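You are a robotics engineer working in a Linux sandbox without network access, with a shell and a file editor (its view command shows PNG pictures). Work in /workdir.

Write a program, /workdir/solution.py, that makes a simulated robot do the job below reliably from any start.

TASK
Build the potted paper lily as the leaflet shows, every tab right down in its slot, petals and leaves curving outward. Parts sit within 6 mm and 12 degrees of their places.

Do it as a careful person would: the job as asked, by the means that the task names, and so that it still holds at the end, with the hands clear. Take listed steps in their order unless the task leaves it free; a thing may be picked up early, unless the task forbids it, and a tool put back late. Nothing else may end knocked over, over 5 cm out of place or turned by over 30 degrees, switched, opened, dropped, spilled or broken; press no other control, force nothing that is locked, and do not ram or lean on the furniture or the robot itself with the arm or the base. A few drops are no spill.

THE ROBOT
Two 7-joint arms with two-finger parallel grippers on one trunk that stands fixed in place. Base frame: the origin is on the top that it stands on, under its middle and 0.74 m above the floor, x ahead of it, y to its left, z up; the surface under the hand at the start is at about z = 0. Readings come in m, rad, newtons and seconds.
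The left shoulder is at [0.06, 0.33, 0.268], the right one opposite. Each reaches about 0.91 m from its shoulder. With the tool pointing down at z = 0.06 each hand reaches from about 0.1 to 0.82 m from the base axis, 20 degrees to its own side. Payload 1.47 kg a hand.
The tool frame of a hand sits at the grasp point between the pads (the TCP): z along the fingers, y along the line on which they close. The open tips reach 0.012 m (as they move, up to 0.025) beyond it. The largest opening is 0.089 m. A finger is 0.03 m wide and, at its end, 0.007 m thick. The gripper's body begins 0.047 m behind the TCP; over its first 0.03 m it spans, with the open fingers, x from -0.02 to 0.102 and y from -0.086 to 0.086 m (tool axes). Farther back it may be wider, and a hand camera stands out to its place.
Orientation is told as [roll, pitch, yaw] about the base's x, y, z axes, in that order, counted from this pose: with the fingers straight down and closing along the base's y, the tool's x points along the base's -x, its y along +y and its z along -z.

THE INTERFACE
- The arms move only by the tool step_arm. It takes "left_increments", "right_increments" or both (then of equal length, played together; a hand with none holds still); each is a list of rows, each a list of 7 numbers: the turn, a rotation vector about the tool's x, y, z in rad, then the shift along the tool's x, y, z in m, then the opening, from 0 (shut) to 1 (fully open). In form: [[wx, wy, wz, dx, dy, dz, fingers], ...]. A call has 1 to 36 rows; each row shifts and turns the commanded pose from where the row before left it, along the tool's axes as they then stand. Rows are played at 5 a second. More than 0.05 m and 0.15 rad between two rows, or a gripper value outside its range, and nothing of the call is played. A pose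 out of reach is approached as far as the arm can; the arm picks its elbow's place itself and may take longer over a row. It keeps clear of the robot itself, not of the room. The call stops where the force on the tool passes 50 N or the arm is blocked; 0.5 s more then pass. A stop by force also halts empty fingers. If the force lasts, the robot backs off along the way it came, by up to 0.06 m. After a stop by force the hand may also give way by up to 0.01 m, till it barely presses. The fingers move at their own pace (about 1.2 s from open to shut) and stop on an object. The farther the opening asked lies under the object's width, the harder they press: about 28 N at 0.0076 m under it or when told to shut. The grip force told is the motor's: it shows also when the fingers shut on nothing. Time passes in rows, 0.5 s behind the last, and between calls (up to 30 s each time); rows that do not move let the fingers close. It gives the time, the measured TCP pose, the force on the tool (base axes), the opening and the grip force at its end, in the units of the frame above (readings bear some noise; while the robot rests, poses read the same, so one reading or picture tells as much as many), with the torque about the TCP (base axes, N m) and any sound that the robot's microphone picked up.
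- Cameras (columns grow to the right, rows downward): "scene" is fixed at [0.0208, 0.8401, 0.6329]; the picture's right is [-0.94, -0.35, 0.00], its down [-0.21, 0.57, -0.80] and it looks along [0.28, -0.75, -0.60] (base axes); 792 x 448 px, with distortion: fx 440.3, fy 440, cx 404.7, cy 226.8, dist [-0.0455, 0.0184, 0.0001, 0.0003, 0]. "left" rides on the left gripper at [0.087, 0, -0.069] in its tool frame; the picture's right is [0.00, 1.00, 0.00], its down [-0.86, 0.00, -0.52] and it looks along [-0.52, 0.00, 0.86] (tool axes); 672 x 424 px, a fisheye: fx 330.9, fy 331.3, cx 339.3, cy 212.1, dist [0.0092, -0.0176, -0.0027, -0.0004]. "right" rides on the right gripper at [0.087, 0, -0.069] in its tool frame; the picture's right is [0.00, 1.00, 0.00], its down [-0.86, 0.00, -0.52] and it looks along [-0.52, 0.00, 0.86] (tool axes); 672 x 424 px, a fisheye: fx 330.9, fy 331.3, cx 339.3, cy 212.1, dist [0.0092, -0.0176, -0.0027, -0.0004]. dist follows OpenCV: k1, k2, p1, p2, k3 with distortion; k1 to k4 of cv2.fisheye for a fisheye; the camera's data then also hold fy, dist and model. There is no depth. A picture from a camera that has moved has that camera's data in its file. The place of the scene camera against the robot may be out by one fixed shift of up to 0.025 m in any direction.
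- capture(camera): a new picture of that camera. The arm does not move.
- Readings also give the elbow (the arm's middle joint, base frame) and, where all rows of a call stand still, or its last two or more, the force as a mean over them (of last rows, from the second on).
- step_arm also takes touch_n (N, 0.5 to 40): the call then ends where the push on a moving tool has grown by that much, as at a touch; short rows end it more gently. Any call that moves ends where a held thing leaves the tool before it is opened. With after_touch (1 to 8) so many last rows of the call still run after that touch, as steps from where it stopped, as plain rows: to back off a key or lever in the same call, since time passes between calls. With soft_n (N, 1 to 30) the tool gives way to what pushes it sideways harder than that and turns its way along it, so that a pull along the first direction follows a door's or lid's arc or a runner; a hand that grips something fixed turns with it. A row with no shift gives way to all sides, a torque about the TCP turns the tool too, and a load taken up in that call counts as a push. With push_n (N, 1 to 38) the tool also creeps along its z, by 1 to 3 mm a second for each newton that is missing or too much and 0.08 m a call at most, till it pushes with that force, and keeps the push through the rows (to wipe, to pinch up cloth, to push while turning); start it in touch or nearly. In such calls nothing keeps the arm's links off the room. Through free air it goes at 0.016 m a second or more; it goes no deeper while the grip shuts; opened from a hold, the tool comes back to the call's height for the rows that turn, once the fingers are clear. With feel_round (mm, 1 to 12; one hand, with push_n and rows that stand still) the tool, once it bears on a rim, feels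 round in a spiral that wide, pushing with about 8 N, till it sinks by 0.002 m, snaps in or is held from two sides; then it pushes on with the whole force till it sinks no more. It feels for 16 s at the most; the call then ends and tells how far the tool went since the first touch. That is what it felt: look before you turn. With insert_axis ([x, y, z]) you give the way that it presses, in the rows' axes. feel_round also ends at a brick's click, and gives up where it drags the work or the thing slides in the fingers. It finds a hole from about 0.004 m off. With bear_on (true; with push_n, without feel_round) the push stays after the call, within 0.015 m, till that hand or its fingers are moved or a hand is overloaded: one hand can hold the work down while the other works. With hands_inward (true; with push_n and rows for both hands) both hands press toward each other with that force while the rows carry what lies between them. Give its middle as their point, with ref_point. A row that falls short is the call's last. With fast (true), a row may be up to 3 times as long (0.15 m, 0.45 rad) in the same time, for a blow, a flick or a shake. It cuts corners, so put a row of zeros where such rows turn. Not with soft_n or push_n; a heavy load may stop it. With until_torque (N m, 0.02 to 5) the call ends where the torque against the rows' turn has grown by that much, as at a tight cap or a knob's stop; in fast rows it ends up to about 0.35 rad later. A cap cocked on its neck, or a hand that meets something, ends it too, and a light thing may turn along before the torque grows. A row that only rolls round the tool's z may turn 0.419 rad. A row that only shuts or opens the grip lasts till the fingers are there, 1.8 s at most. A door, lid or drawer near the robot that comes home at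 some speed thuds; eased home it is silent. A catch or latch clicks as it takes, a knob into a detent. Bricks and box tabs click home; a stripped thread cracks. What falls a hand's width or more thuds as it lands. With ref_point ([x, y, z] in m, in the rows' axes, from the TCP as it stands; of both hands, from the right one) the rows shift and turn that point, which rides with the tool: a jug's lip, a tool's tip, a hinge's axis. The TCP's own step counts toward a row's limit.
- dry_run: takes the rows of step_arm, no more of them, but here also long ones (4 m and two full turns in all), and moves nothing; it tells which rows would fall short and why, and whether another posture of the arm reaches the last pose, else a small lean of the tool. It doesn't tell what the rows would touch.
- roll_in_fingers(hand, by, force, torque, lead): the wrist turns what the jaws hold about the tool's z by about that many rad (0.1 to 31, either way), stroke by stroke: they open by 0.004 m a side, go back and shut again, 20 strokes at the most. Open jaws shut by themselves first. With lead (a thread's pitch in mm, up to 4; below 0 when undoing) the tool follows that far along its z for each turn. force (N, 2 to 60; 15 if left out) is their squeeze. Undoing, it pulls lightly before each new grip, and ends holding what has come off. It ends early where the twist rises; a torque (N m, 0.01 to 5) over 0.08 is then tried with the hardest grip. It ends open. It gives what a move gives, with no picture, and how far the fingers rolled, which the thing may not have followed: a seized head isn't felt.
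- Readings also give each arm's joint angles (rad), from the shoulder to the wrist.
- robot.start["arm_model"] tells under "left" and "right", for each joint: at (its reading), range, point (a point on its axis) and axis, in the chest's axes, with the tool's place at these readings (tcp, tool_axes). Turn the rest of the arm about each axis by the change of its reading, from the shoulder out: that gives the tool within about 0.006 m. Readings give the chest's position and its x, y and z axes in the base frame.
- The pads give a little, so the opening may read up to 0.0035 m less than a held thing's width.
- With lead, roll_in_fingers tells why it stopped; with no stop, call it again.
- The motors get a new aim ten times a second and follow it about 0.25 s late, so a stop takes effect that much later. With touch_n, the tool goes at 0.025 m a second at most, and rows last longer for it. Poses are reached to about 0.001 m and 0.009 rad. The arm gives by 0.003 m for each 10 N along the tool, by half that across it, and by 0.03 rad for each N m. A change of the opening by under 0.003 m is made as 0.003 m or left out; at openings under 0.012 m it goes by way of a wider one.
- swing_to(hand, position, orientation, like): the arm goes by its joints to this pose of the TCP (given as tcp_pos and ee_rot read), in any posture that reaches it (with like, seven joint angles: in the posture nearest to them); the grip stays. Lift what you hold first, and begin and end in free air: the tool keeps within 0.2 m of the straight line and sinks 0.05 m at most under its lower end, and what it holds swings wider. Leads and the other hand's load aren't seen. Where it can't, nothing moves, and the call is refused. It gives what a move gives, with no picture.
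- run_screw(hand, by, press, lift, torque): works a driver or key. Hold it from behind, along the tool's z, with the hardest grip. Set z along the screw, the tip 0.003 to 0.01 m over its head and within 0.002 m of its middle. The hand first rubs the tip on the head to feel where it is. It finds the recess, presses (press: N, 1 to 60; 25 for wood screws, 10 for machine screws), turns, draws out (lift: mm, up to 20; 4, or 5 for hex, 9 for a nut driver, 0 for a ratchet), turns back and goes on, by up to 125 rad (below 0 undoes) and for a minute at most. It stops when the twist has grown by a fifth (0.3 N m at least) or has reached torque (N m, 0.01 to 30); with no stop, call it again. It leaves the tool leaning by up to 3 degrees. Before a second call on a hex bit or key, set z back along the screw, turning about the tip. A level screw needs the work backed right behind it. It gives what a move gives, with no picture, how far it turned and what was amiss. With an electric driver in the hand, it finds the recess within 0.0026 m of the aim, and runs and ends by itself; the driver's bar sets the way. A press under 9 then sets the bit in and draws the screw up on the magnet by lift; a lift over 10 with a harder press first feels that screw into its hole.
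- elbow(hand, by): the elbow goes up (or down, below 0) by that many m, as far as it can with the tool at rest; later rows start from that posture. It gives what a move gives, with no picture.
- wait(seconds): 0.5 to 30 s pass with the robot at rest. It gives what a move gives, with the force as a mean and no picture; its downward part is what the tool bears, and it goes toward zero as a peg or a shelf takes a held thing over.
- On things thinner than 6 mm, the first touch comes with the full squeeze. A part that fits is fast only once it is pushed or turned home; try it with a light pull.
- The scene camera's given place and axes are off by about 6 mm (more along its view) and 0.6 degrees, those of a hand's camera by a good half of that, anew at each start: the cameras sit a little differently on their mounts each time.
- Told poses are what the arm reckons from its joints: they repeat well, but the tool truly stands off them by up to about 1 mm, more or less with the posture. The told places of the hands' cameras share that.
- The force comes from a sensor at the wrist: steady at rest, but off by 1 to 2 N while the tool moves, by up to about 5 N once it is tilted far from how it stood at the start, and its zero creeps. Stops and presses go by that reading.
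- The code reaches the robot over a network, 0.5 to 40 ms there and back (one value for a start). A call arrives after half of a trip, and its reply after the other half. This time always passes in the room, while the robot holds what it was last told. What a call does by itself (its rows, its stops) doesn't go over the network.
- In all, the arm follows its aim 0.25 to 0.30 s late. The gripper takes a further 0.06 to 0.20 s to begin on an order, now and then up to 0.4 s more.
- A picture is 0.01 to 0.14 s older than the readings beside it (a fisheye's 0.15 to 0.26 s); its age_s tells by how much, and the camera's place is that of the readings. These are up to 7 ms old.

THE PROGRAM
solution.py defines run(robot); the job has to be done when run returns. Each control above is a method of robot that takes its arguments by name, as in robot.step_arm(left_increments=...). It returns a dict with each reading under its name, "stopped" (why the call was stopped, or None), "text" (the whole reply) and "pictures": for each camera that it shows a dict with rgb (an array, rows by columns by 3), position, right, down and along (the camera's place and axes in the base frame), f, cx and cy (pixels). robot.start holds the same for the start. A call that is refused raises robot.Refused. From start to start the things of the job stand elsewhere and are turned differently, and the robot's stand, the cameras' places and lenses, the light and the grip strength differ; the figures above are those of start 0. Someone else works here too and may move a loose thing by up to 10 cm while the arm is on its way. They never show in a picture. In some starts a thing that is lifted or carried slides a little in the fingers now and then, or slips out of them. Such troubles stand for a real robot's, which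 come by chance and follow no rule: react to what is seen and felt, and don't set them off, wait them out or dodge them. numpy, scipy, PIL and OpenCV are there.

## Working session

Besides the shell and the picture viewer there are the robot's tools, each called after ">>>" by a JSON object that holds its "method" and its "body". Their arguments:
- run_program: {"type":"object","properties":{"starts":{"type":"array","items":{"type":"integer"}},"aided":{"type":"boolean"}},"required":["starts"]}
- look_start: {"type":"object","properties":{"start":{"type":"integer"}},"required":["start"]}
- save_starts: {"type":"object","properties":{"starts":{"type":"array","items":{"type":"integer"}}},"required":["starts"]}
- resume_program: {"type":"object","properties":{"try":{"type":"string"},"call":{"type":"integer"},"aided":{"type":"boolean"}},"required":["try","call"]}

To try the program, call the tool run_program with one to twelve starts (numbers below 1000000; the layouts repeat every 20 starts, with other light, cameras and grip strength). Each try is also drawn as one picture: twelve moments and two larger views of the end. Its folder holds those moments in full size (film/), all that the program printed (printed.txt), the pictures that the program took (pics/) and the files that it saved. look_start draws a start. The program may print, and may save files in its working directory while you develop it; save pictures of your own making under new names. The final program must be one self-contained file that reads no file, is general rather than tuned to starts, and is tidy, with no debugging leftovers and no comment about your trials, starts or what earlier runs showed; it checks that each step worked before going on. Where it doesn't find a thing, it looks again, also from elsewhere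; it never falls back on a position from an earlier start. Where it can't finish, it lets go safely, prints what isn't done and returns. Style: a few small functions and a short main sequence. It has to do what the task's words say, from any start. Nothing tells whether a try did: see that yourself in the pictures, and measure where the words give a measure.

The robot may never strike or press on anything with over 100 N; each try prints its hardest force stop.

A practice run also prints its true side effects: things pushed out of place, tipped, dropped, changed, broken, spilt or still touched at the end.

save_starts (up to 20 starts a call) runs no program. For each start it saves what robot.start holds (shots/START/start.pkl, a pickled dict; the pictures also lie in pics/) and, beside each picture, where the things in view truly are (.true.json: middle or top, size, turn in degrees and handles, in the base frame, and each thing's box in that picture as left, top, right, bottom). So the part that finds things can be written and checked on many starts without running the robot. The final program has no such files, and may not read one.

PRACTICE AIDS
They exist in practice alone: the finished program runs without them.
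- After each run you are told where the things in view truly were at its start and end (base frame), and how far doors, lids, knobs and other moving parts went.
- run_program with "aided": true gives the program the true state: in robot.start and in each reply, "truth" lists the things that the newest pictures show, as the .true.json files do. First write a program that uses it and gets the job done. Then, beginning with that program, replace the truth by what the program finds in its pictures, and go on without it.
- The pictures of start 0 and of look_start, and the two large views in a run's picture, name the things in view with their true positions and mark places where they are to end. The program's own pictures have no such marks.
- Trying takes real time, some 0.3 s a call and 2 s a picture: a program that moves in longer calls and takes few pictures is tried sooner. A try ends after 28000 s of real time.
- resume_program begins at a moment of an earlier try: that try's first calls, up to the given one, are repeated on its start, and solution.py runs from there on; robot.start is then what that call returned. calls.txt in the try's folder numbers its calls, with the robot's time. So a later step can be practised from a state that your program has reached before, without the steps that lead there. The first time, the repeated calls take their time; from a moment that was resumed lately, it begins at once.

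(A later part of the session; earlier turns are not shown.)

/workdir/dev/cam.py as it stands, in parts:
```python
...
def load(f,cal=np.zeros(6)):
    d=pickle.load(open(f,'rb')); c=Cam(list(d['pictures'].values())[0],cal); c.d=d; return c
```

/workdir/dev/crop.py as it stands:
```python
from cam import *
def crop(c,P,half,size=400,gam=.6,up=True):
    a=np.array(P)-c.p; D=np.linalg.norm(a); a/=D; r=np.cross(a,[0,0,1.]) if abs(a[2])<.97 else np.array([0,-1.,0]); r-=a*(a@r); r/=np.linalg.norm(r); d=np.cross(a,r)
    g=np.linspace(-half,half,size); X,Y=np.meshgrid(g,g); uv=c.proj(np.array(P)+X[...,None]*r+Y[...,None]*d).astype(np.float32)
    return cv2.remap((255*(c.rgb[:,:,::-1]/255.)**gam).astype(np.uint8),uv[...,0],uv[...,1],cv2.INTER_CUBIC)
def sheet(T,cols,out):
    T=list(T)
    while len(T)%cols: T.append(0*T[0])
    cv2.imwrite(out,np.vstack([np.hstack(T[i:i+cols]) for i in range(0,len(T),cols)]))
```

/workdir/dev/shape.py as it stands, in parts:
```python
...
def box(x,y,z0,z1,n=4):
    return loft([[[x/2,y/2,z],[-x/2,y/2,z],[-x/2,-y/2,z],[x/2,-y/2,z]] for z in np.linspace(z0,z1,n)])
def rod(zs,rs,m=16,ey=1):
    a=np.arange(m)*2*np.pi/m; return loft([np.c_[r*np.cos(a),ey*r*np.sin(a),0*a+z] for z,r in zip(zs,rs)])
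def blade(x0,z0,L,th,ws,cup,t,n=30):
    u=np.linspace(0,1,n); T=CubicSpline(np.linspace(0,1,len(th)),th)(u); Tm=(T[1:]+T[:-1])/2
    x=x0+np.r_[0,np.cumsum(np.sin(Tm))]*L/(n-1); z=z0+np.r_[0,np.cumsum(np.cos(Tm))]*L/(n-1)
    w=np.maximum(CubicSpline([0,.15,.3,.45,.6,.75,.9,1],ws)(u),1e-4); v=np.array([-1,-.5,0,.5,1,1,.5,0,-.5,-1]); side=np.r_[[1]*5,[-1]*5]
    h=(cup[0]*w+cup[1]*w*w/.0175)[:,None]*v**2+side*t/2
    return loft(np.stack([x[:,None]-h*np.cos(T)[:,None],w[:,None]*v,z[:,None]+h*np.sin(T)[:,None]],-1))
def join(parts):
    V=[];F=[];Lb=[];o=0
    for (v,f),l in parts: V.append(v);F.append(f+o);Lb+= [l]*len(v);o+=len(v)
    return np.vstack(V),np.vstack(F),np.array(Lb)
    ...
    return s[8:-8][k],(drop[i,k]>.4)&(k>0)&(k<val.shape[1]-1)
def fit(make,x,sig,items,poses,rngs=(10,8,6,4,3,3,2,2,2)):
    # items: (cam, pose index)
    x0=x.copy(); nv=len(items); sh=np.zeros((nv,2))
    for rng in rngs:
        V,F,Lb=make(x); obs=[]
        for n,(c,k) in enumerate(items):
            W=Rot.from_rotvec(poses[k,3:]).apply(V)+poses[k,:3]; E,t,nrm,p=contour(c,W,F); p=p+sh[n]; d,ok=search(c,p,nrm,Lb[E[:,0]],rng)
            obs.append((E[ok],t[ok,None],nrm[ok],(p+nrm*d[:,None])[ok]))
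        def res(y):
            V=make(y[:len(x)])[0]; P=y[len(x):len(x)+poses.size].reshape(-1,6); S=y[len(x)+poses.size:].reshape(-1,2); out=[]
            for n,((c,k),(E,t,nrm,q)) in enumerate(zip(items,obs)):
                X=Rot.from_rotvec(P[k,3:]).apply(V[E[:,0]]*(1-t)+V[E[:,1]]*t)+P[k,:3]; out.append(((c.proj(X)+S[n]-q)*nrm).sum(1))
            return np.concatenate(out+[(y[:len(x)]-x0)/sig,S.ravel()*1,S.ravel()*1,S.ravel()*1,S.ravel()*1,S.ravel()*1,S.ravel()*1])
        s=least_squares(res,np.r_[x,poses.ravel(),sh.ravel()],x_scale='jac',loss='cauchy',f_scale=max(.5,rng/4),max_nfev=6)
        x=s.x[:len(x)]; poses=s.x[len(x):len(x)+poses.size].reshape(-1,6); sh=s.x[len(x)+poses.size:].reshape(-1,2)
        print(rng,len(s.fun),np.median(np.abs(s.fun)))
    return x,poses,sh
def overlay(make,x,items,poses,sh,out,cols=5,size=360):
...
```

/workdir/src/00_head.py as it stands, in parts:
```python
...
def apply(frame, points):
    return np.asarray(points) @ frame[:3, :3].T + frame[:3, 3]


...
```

View /workdir/view/a.png

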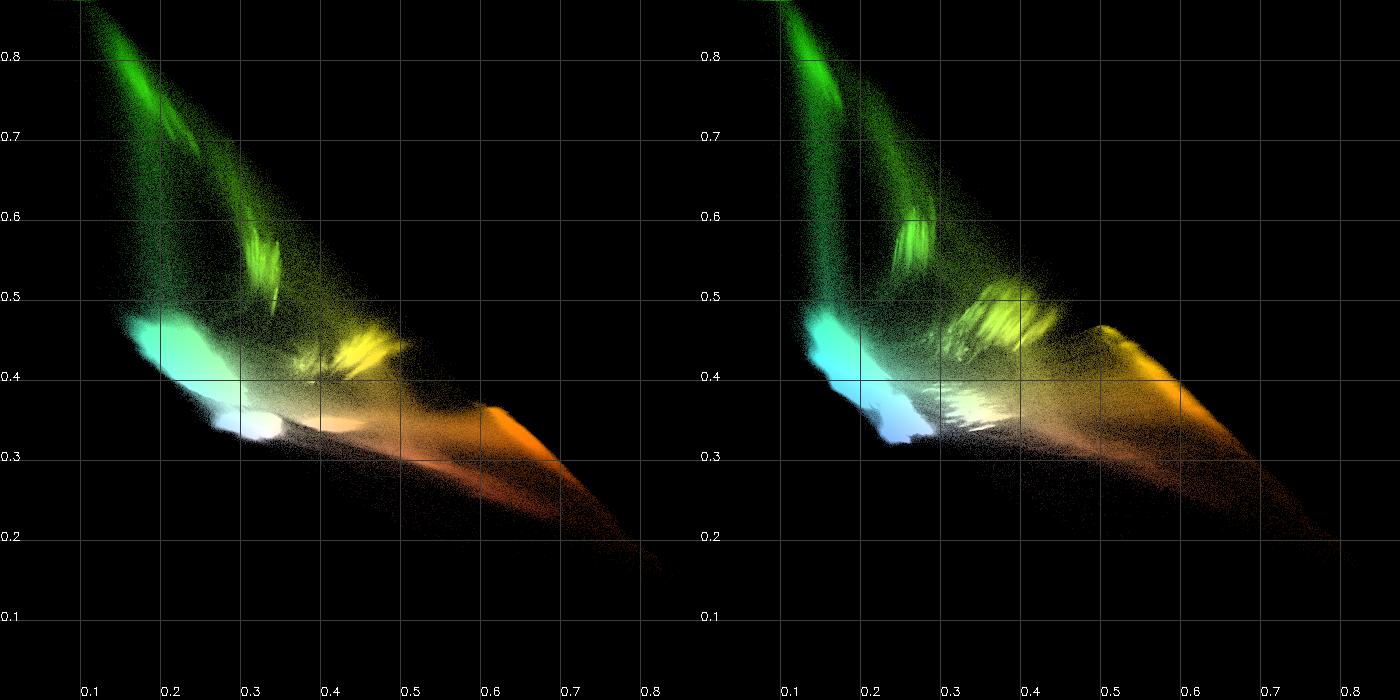

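```bash
cd /workdir; cat > dev/t.py <<'E'
import sys; sys.path.insert(0,'dev')
from crop import *
cal=np.load('dev/cal0.npy'); R='runs/003_start0/'
T=[crop(load(R+f+'.pkl',cal[:6]),[.475,.177,.019],.055,400,.8) for f in ['sta00','sta01','sta02','pot02']]
T+=[crop(load(R+f+'.pkl',cal[6:12]),[.41,-.116,.04],.06,400,.55) for f in ['spr00','spr01','spr02','spr03','spr04','spr05','spr06']]
T+=[crop(load('runs/002_start0/stamen_top.pkl',cal[:6]),[.475,.177,.019],.055,400,.8)]
sheet(T,4,'view/a.png')
E
python3 dev/t.py
```

```text
(no output)
```

View /workdir/view/a.png

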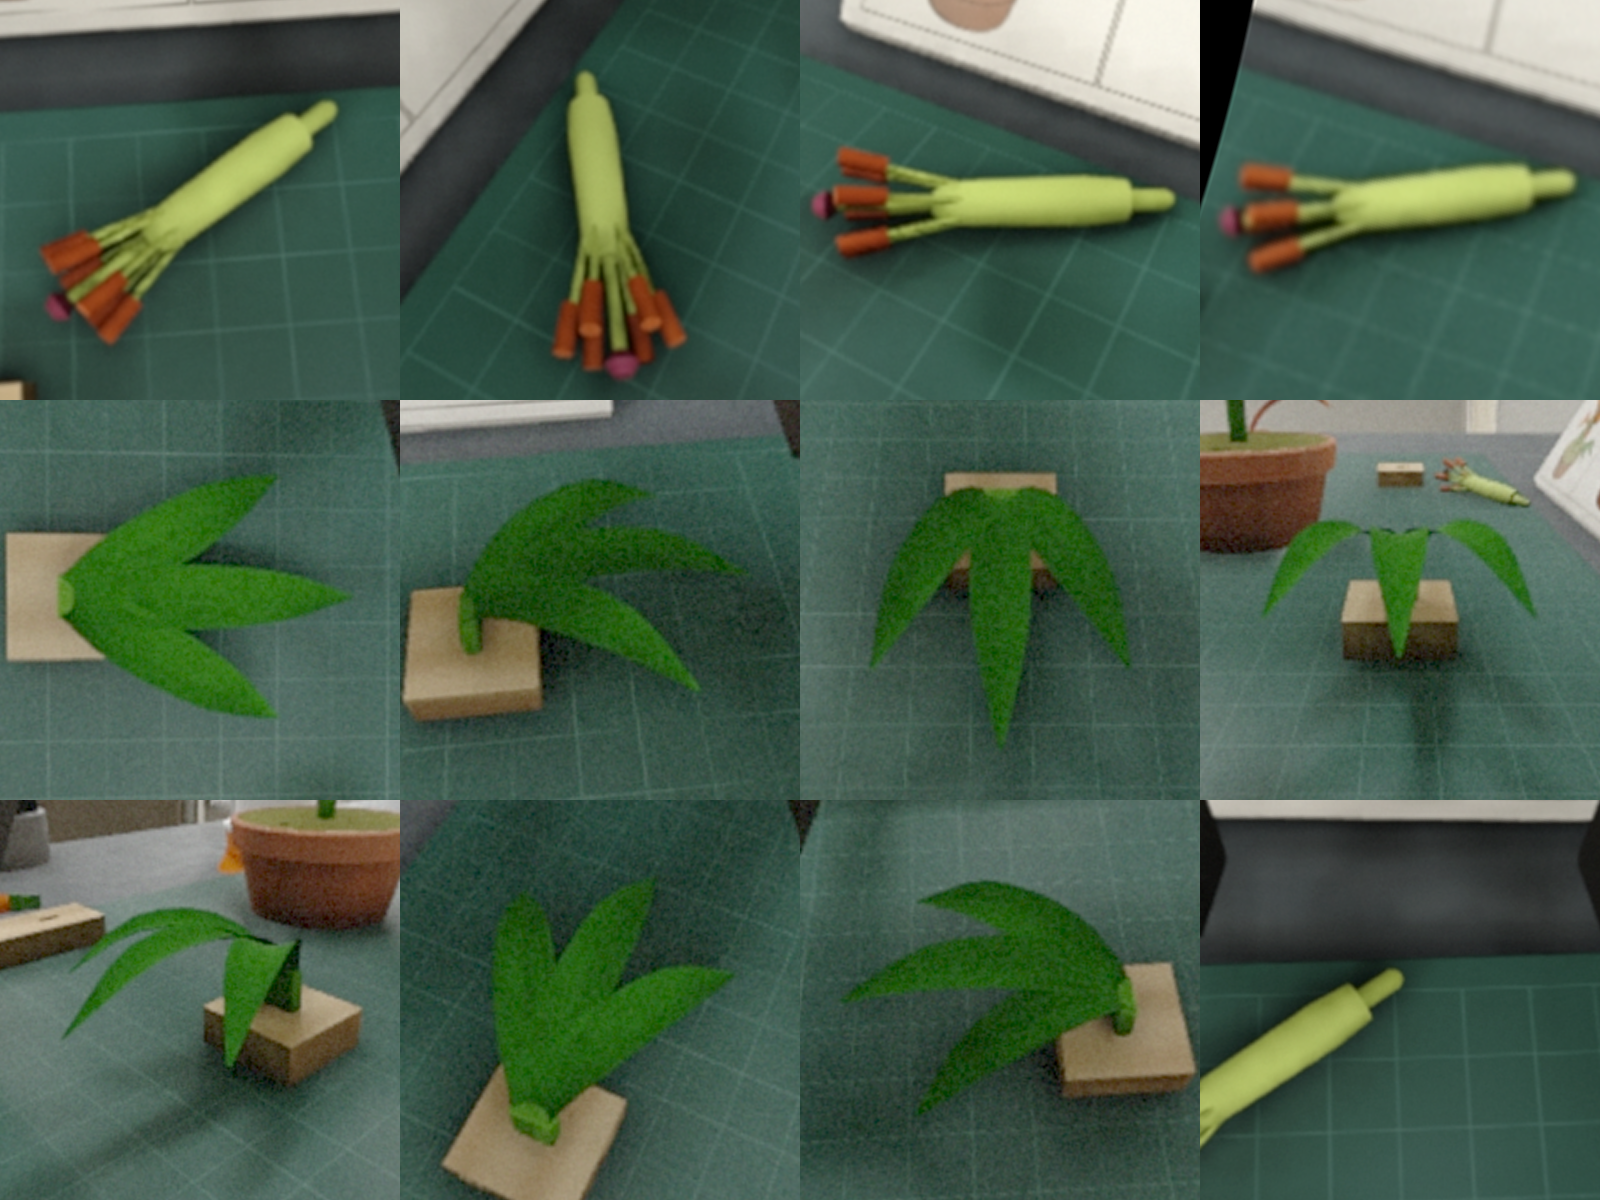

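```bash
cd /workdir; cat > dev/fitspray.py <<'E'
from shape import *
cal=np.load('dev/cal0.npy'); R='runs/003_start0/'
L=lambda f,r=R:load(r+f+'.pkl',cal[6:12] if f[:3] in('rpo','spr') else cal[:6])
def make(x):
    parts=[(box(x[0],x[1],0,x[2]),1)]
    for a,l,ws,th in ((0,x[4],1,x[5:10]),(x[19],x[20],x[21],x[22:27]),(-x[19],x[20],x[21],x[22:27])):
        V,F=blade(0,x[3],l,th,x[10:18]*ws,[x[18],0],.0005); parts.append(((Rot.from_rotvec([0,0,a]).apply(V)+[0,np.sign(a)*x[27],0],F),1))
    return join(parts)
th=np.radians([25,58,88,115,140])
x=np.r_[.005,.013,.02,.018,.105,th,.004,.007,.009,.0095,.008,.006,.003,.0005,.15,.55,.087,1,th,0.001]
sig=np.r_[[.002]*4,.02,[.5]*5,[.003]*8,.2,.3,.02,.1,[.5]*5,.002]
items=[(L(f),0) for f in ['spr00','spr01','spr02','spr03','spr04','spr05','spr06','pot09','pot10']]
c=load('runs/005_start0/sp0a.pkl',cal[6:12]); items.append((c,0))
poses=np.array([np.r_[.41,-.075,.024,(Rot.from_rotvec([0,0,-np.pi/2])*Rot.from_rotvec([0,.065,0])).as_rotvec()]])
x,poses,sh=fit(make,x,sig,items,poses,(14,12,10,8,6,5,4,4,3,3,3,2,2,2),hold=True)
print(x[:5]*1000,np.degrees(x[5:10]),x[10:18]*1000,x[18:22],np.degrees(x[22:27]),x[27]); print(poses[:,:3]*1000,Rot.from_rotvec(poses[:,3:]).as_euler('xyz',True),sh.ravel())
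V=make(x)[0]; print(V.min(0),V.max(0))
np.save('dev/spray0.npy',x)
overlay(make,x,items,poses,sh,'view/a.png',5,320)
def make(x):
    return join([(rod([-x[0],-x[0]+.0008,-x[0]+.0028,0,0,.002,.01,.02,.03,.04,x[9]],[x[1]*.1,x[1]*.7,x[1],x[1],*x[2:9]]),2)])
x=np.array([.013,.0028,.006,.0063,.0067,.0069,.0067,.0063,.006,.046])
items=[(L(f),0) for f in ['sta00','sta01','sta02','pot02']]+[(L('stamen_top','runs/002_start0/'),0)]
ax=np.array([np.cos(np.radians(124)),np.sin(np.radians(124)),.1]); ax/=np.linalg.norm(ax)
poses=np.array([np.r_[np.array([.475,.177,.019])-ax*.036,Rot.align_vectors([ax],[[0,0,1]])[0].as_rotvec()]])
x,poses,sh=fit(make,x,np.r_[[.002]*9,1e-5],items,poses,(8,6,5,4,3,3,2,2))
print(x*1000,poses[:,:3]*1000,Rot.from_rotvec(poses[:,3:]).apply([0,0,1]),sh.ravel())
overlay(make,x,items,poses,sh,'view/b.png',5,320)
cv2.imwrite('view/a.png',np.vstack([cv2.imread('view/a.png'),cv2.imread('view/b.png')]))
E
python3 - <<'E'
s=open('/workdir/dev/shape.py').read()
s=s.replace("def fit(make,x,sig,items,poses,rngs=(10,8,6,4,3,3,2,2,2)):","def fit(make,x,sig,items,poses,rngs=(10,8,6,4,3,3,2,2,2),hold=False):\n    p0=poses.copy()")
s=s.replace("return np.concatenate(out+[(y[:len(x)]-x0)/sig,","return np.concatenate(out+[np.tile((P-p0).ravel()*np.tile([1000,1000,5000,60,60,60],len(P))*hold,30),(y[:len(x)]-x0)/sig,")
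open('/workdir/dev/shape.py','w').write(s)
E
cd dev; PYTHONPATH=. ; cd ..; time python3 dev/fitspray.py
```

```text
Traceback (most recent call last):
  File "/workdir/dev/fitspray.py", line 1, in <module>
    from shape import *
  File "/workdir/dev/shape.py", line 2, in <module>
    from cam import *
  File "/workdir/dev/cam.py", line 1, in <module>
    import numpy as np, cv2, pickle, glob
ModuleNotFoundError: No module named 'cv2'

real	0m0.130s
user	0m0.186s
sys	0m0.011s
```

View /workdir/view/a.png

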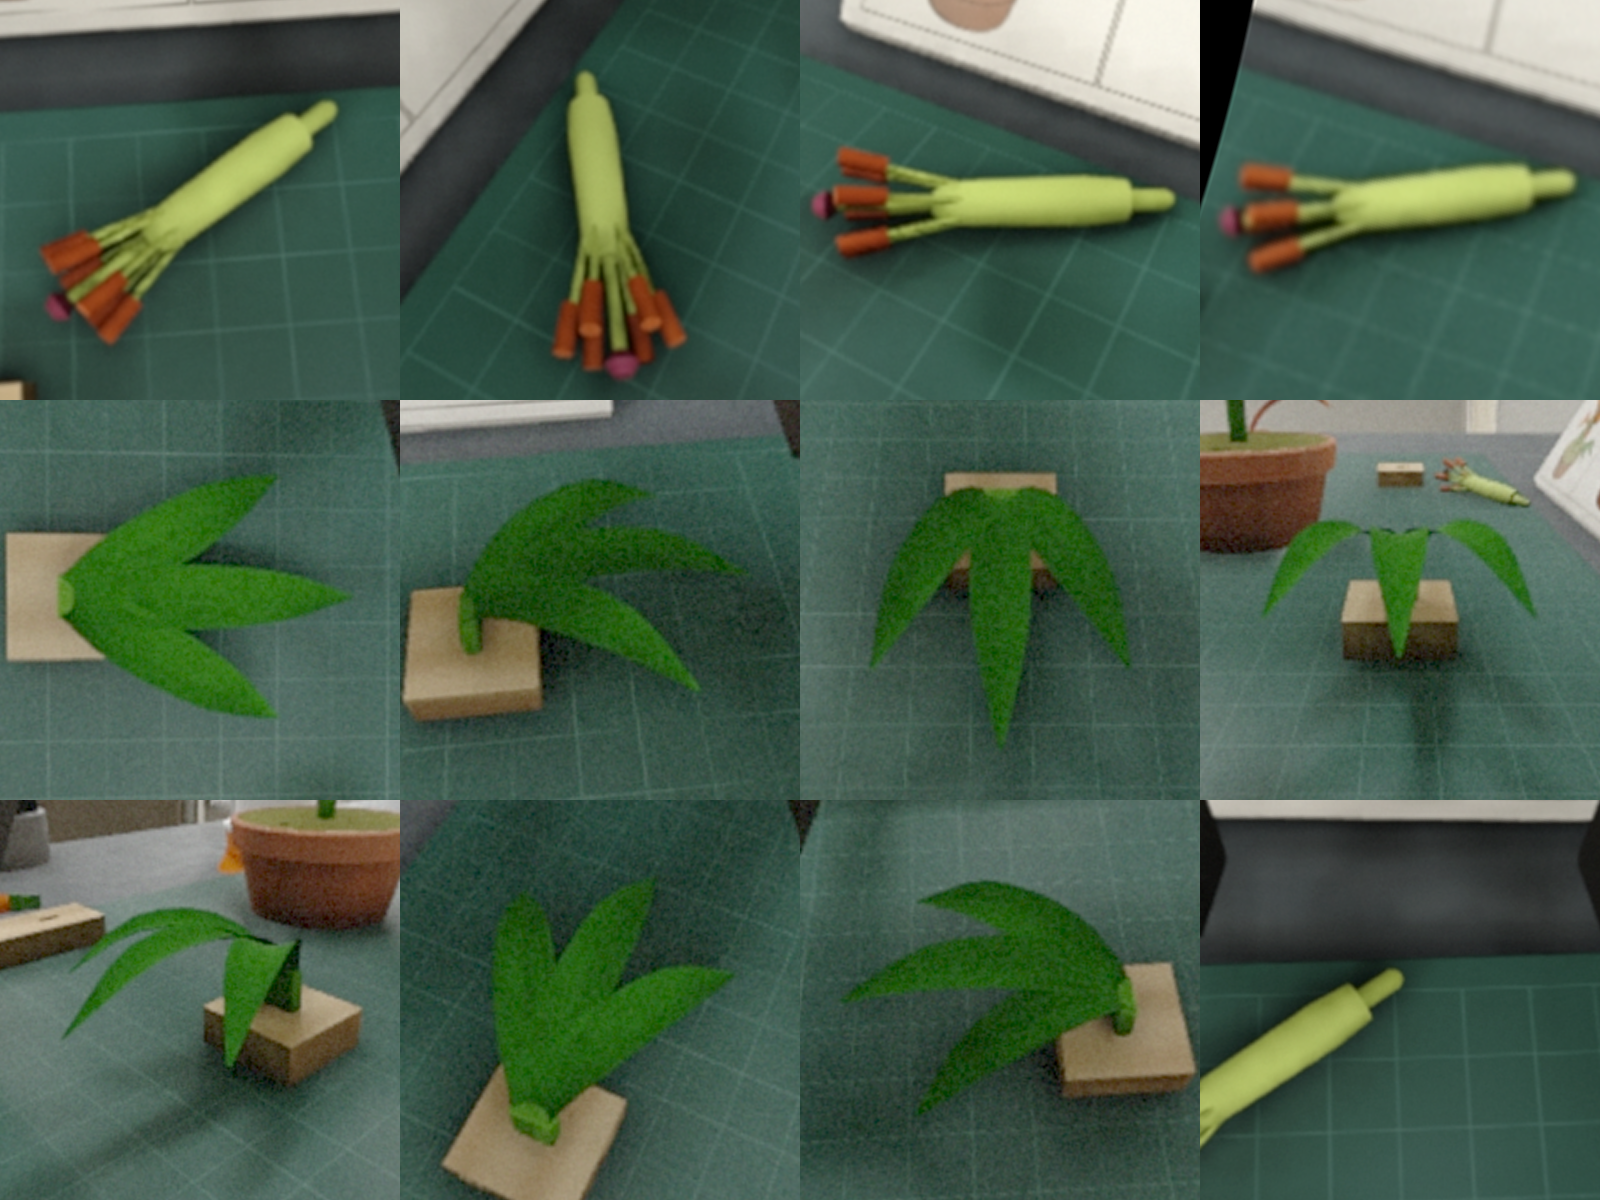

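```bash
cd /workdir; time python3 dev/fitspray.py
```

```text
14 2601 1.5999654730101511
12 2514 0.5416212424651651
10 2513 0.36135585443213114
8 2563 0.31169855680327485
6 2554 0.289949342909006
5 2564 0.27422069052295467
4 2548 0.26490330532160533
4 2565 0.26328321048539544
3 2561 0.25589770287681685
3 2577 0.2561581450280857
3 2576 0.25609190214391553
2 2565 0.24310793974353517
2 2572 0.24425478469933737
2 2567 0.2428717677487116
[  4.958  13.47   15.913   8.159 109.682] [ 19.146  55.033  84.568 113.961 112.359] [ 5.161  6.359  8.158  8.408  7.342  4.414  0.726 -1.01 ] [0.274 0.527 0.096 1.001] [  9.306  53.221  82.714 118.107 101.897] -0.0003207644325436576
[[410.154 -75.535  24.004]] [[ -0.056   3.718 -90.072]] [ 0.498  1.753  0.173  1.419 -0.122 -0.698  0.615 -0.084  1.444 -0.673  2.681  1.751  2.579 -0.59   0.115  0.187 -0.192 -0.121  2.292  0.485]
[-0.004 -0.04   0.   ] [0.093 0.04  0.041]
8 578 0.10542433421062535
6 581 0.09095874406190194
5 589 0.09252545477380447
4 589 0.07692782767111972
3 582 0.05574667774816999
3 581 0.0575797754521497
2 573 0.042754866858513006
2 578 0.04993642606540868
[13.752  3.254  5.87   6.318  7.123  7.164  6.914  6.684  6.61  46.   ] [[495.165 146.781  14.785]] [[-0.559  0.823  0.096]] [-0.188 -0.259  0.116 -0.065  0.027  0.062  0.118  0.045  0.018  8.092]
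real	0m15.339s
user	0m21.764s
sys	0m0.208s
```

View /workdir/view/a.png

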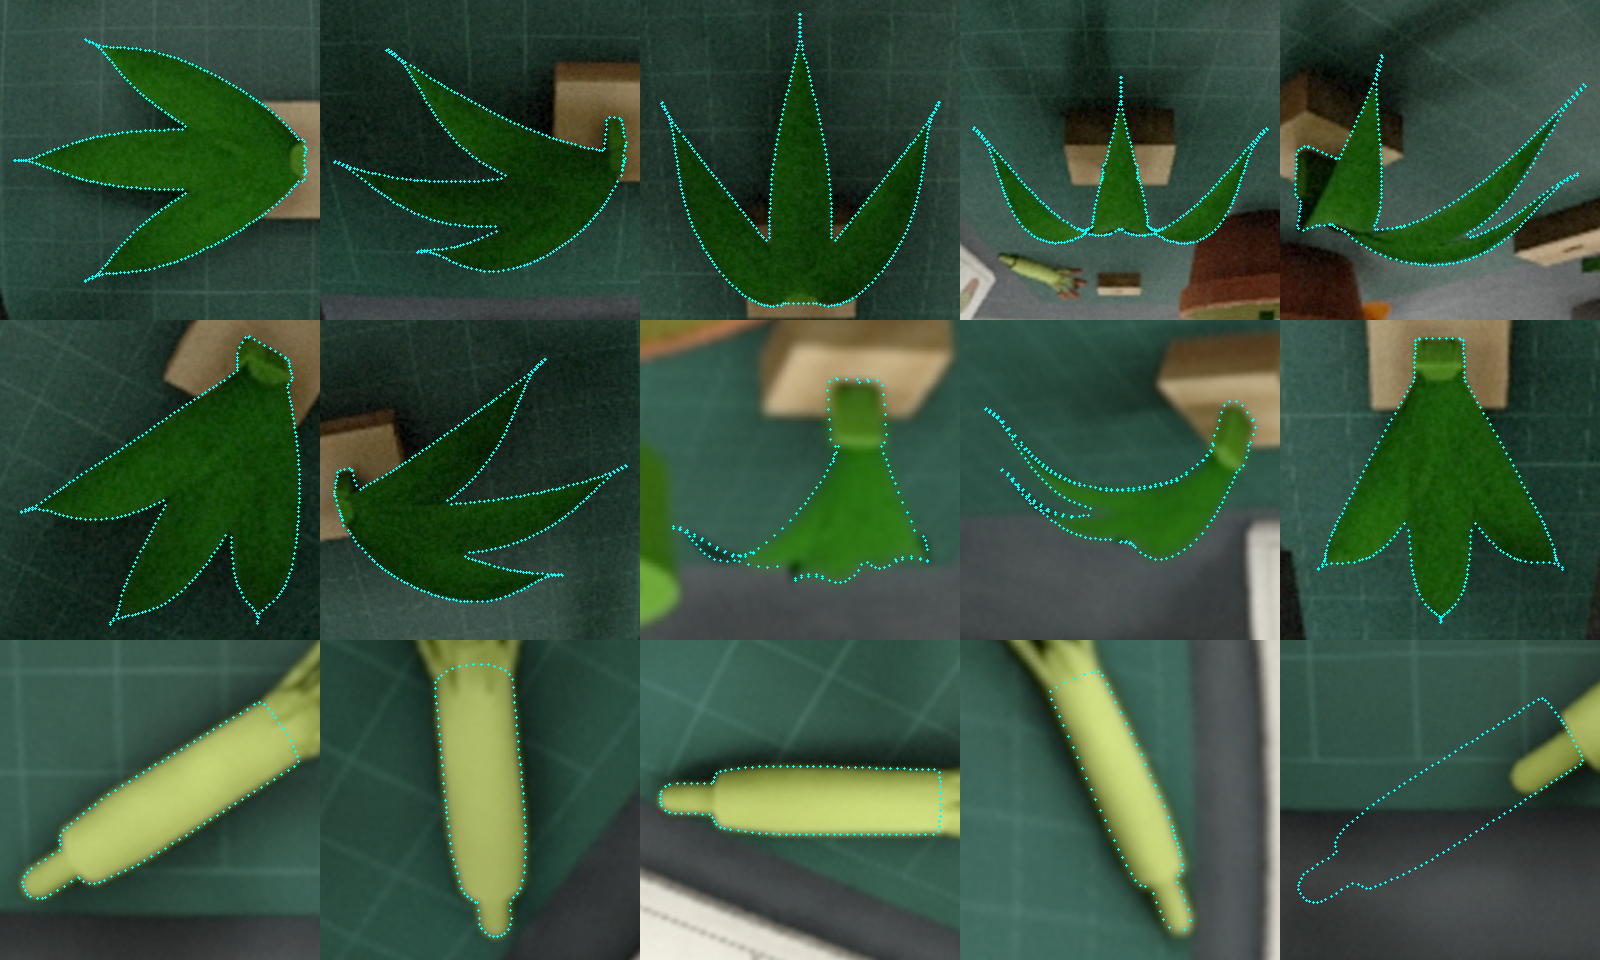

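```bash
cd /workdir; df -h . | tail -1; python3 - <<'E'
import pickle,numpy as np
d=pickle.load(open('shots/0/start.pkl','rb')); print(d['arm_model']['left']); p=dict(d['pictures']['left']); p.pop('rgb'); print(p); print([k for k in d])
L=np.load('runs/005_start0/fine.npy'); cmd=np.cumsum(L[:,:3],0); e=L[:,3:6]-cmd; e-=e.mean(0); print(e[:30].std(0),e[30:].std(0),[np.corrcoef(e[1:,i],e[:-1,i])[0,1] for i in range(3)],[np.corrcoef(e[:,i],L[:,i])[0,1] for i in range(3)]); print(L[:,6:9].std(0))
E
cat runs/005_start0/printed.txt | sed -n 22,60p | cut -c1-220; head -30 runs/005_start0/calls.txt | cut -c1-200; ls runs/005_start0/pics | head -8
```

```text
/dev/vda        252G  1.6G   80G   2% /
{'at': [0.65153, -0.62099, -0.35081, 2.22948, -0.20193, 1.5043, -2.76617], 'range': [[-3.05433, 3.05433], [-2.02458, 2.05949], [-3.05433, 3.05433], [-0.05236, 3.15905], [-3.05433, 3.05433], [-1.65806, 3.10669], [-3.05433, 3.05433]], 'point': [[0.06, 0.33, 0.0], [0.06, 0.33, 0.0], [-0.0756, 0.4334, 0.2383], [-0.0327, 0.4234, 0.267], [0.2955, 0.3107, 0.3203], [0.2955, 0.3107, 0.3203], [0.3663, 0.2828, 0.2233]], 'axis': [[0.0, 0.0, -1.0], [0.6064, 0.7952, 0.0], [0.4627, -0.3528, -0.8133], [0.3472, 0.9162, -0.2], [-0.9283, 0.3661, 0.0658], [0.3669, 0.9303, 0.0002], [-0.0008, 0.0001, 1.0]], 'slides': [False, False, False, False, False, False, False], 'tcp': [0.3664, 0.2827, 0.0735], 'tool_axes': [[-1.0, 0.0003, -0.0008], [0.0003, 1.0, -0.0001], [0.0008, -0.0001, -1.0]]}
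{'position': array([0.2796, 0.2829, 0.4111]), 'right': array([ 1.0e-04,  1.0e+00, -1.9e-03]), 'down': array([0.8554, 0.0009, 0.518 ]), 'along': array([ 0.518 , -0.0017, -0.8554]), 'f': 330.9, 'cx': 339.3, 'cy': 212.1, 'fy': 331.3, 'dist': array([ 0.0092, -0.0176, -0.0027, -0.0004]), 'model': 'fisheye', 'age_s': 0.238}
['stopped', 'text', 'clock', 'left_tcp_pos', 'left_ee_rot', 'left_wrist_force', 'left_torque', 'left_width', 'left_grasp_force', 'left_joint angles', 'left_elbow', 'right_tcp_pos', 'right_ee_rot', 'right_wrist_force', 'right_torque', 'right_width', 'right_grasp_force', 'right_joint angles', 'right_elbow', 'chest position', 'chest axes', 'pictures', 'arm_model']
[0.00029368 0.00029723 0.00035765] [0.00034322 0.00026698 0.00028303] [np.float64(0.10155710189040136), np.float64(0.21618284487114098), np.float64(0.2576933150619007)] [np.float64(0.0519305251190168), np.float64(-0.1741023660383832), np.float64(-0.18570539192511248)]
[1.30104261e-18 4.76969601e-04 4.98887652e-04]
go left [0.42  0.35  0.099] err [-0.4 -0.5  0.2] [-0.   -0.   -0.11] None F [-0.3, 0.1, 0.5] w 0.0343 t 106.4
nudge [ 0.  0. -1.] [0.4195, 0.3497, 0.0981] [-0.002, -0.005, -0.009] [-0.1, 0.0, 0.0] [0.01, -0.02, 0.01] 0.0343 ([0.418, 0.35, 0.049], 0.0, 4) None
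nudge [ 0.  0. -1.] [0.4198, 0.3497, 0.097] [-0.002, -0.004, -0.009] [0.0, 0.0, 0.2] [0.01, 0.0, 0.01] 0.0343 ([0.418, 0.35, 0.048], 0.0, 4) None
nudge [ 0.  0. -1.] [0.4198, 0.3496, 0.097] [-0.002, -0.005, -0.009] [0.1, 0.1, 0.1] [0.0, 0.01, 0.01] 0.0343 ([0.418, 0.35, 0.048], 0.0, 4) None
nudge [ 0.  0. -1.] [0.4195, 0.3496, 0.0959] [-0.002, -0.005, -0.009] [-0.2, -0.1, -0.1] [0.03, -0.03, 0.02] 0.0343 ([0.418, 0.35, 0.047], 0.0, 4) None
nudge [ 0.  0. -1.] [0.4198, 0.3497, 0.0956] [-0.002, -0.005, -0.007] [1.0, -0.1, 2.1] [0.03, -0.02, 0.02] 0.0343 ([0.419, 0.35, 0.047], 0.0, 4) None
nudge [ 0.  0. -1.] [0.4207, 0.3495, 0.0953] [-0.002, -0.005, -0.007] [1.7, -0.6, 4.1] [0.07, -0.01, 0.02] 0.0343 ([0.419, 0.35, 0.046], 0.0, 5) None
nudge [ 0.  0. -1.] [0.4206, 0.3494, 0.0951] [-0.002, -0.007, -0.007] [2.0, -0.3, 4.4] [0.1, -0.01, 0.0] 0.0343 ([0.419, 0.35, 0.046], 0.0, 5) None
nudge [ 0.  0. -1.] [0.4209, 0.3495, 0.0945] [-0.002, -0.007, -0.007] [2.8, 0.0, 5.7] [0.03, -0.01, 0.01] 0.0343 ([0.419, 0.35, 0.045], 0.0, 6) None
nudge [ 0.  0. -1.] [0.4213, 0.3495, 0.094] [-0.002, -0.007, -0.007] [2.8, -0.1, 5.7] [0.03, -0.01, 0.02] 0.0343 ([0.419, 0.35, 0.045], 0.0, 6) None
nudge [ 0.  0. 10.] [0.4192, 0.3493, 0.1009] [-0.002, -0.004, -0.009] [0.1, 0.0, -0.1] [0.01, 0.01, 0.01] 0.0343 ([0.417, 0.349, 0.052], 0.0, 6) None
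grip 0.0 0.0341 25.8 [0.1, -0.1, -0.2] ([0.417, 0.35, 0.052], 0.0, 6)
nudge [ 0.  0. -8.] [0.42, 0.3494, 0.0939] [-0.002, -0.005, -0.009] [1.2, -0.1, 3.2] [0.03, 0.06, 0.01] 0.0341 ([0.417, 0.35, 0.045], 0.0, 7) None
nudge [ 0.  0. -1.] [0.4205, 0.3495, 0.0935] [-0.002, -0.005, -0.007] [1.0, -0.4, 4.0] [0.02, -0.03, 0.02] 0.0341 ([0.417, 0.35, 0.044], 0.0, 7) None
nudge [ 0.  0. -1.] [0.4207, 0.3494, 0.0934] [-0.002, -0.005, -0.007] [1.4, -0.1, 4.5] [0.04, -0.02, 0.01] 0.0341 ([0.417, 0.35, 0.044], 0.0, 8) None
nudge [ 0.  0. -1.] [0.421, 0.3494, 0.093] [-0.002, -0.007, -0.007] [2.6, -0.1, 5.9] [0.04, 0.03, 0.01] 0.0341 ([0.417, 0.35, 0.044], 0.0, 8) None
nudge [ 0.  0. -1.] [0.4214, 0.3495, 0.0923] [-0.002, -0.007, -0.007] [2.6, -0.2, 5.6] [0.02, 0.02, 0.02] 0.0341 ([0.417, 0.35, 0.043], 0.0, 9) None
nudge [ 0.  0. -1.] [0.4218, 0.3497, 0.0916] [-0.002, -0.009, -0.005] [3.8, 0.0, 7.5] [-0.01, -0.01, 0.02] 0.0341 ([0.417, 0.35, 0.042], 0.0, 10) None
nudge [ 0.  0. -1.] [0.4216, 0.3497, 0.0913] [-0.002, -0.009, -0.007] [3.5, 0.0, 7.2] [-0.01, -0.01, 0.02] 0.0341 ([0.417, 0.35, 0.042], 0.0, 10) None
nudge [ 0.  0. 50.] [0.4194, 0.3495, 0.1378] [-0.002, -0.005, -0.009] [-0.3, 0.0, -0.2] [0.01, -0.05, 0.0] 0.0341 ([0.415, 0.35, 0.089], 0.0, 10) None
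go left [0.42 0.45 0.3 ] err [0.6 0.  0.2] [-0.    0.06 -0.  ] None F [-0.3, -0.1, -0.2] w 0.0341 t 131.5
grip 0.05 0.0499 0.1 [0.2, 0.2, -0.2] ([0.41, -0.116, 0.035], -90.0, 4)
go right [ 0.41 -0.08  0.2 ] err [-0.2  0.4  0. ] [ 0.23 -0.   -0.02] None F [0.2, 0.0, 0.1] w 0.0499 t 137.3
go right [ 0.41 -0.08  0.15] err [ 0.4 -0.3  0.4] [-0.4   0.11  0.18] None F [-0.1, 0.3, -0.1] w 0.0499 t 139.3
go right [ 0.41  -0.08   0.062] err [-0.6  0.3  0.4] [0.06 0.06 0.  ] None F [-0.3, 0.2, 0.1] w 0.0499 t 142.6
grip 0 0.024 22.4 [0.7, 14.6, 1.9] ([0.409, -0.118, 0.032], -90.0, 9)
nudge [0. 0. 8.] [0.4084, -0.0761, 0.0698] [0.003, 0.012, -1.568] [-0.4, 8.5, -3.6] [0.22, 0.04, -0.01] 0.0172 ([0.409, -0.127, 0.034], -90.0, 9) None
nudge [ 0.  0. -8.] [0.4081, -0.0719, 0.0683] [0.003, 0.024, -1.564] [-0.2, 1.2, 0.7] [0.0, -0.04, 0.0] 0.0 ([0.41, -0.127, 0.036], -90.0, 6) stopped in row 4 (right hand): the held thing left the tool; the commanded pos
grip 0.05 0.0504 0.1 [0.2, 0.2, -0.1] ([0.408, -0.127, 0.037], -90.0, 6)
go right [ 0.41 -0.08  0.2 ] err [-0.4  0.7 -0.3] [-0.11  0.11  0.  ] None F [-0.3, 0.3, -0.2] w 0.0504 t 154.5
grip 0.089 0.0889 0.1 [-0.1, 0.4, 0.2] ([0.408, -0.127, 0.037], -90.0, 6)
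go right [ 0.41  -0.125  0.2  ] err [ 0.6 -0.3 -0.4] [ 0.11  0.23 -0.08] None F [0.0, 0.8, -0.2] w 0.0889 t 158.6
go right [ 0.41  -0.125  0.15 ] err [-0.2  0.2 -0.2] [ 0.11 -0.23  0.01] None F [-0.1, 0.3, 0.0] w 0.0889 t 160.5
go right [ 0.41  -0.125  0.06 ] err [-0.6  0.8 -0.3] [ 0.06 -0.    0.  ] None F [0.2, -0.1, 0.2] w 0.0889 t 164.1
grip 0 0.068 27.2 [-1.4, 0.1, -0.2] ([0.409, -0.126, 0.038], -88.0, 4)
nudge [0. 0. 8.] [0.409, -0.1237, 0.0678] [-0.003, 0.0, -1.564] [-2.8, 2.2, -2.1] [-0.07, 0.12, 0.09] 0.068 ([0.409, -0.126, 0.045], -88.0, 3) None
nudge [ 0.  0. -8.] [0.4093, -0.1256, 0.0606] [-0.002, -0.003, -1.566] [-2.9, -1.5, 1.6] [-0.1, 0.1, 0.06] 0.0669 ([0.41, -0.128, 0.04], -88.0, 8) None
grip 0.089 0.0884 0.0 [0.0, -0.1, -0.1] ([0.41, -0.128, 0.038], -90.0, 9)
go right [ 0.41  -0.125  0.2  ] err [-1.2  0.1 -0.8] [-0.17  0.11 -0.06] None F [0.1, 0.3, -0.2] w 0.0884 t 174.1
1 2.1 s step_arm
2 3.5 s step_arm
3 4.8 s step_arm
4 5.8 s wait
5 6.9 s step_arm
6 8.6 s step_arm
7 9.6 s wait
8 11.5 s step_arm
9 12.8 s step_arm
10 13.8 s wait
11 13.8 s capture
12 15.2 s step_arm
13 17.9 s step_arm
14 22.8 s step_arm
15 23.8 s wait
16 23.8 s capture
17 24.9 s wait
18 24.9 s capture
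19 26.6 s step_arm
20 27.6 s wait
21 27.6 s capture
22 28.6 s wait
23 28.6 s capture
24 31.3 s step_arm
25 32.3 s wait
26 32.3 s capture
27 33.3 s wait
28 33.3 s capture
29 35.2 s step_arm
30 36.2 s wait
000_left.json
000_left.png
000_right.json
000_right.png
000_scene.json
000_scene.png
013_left.json
013_left.png
```

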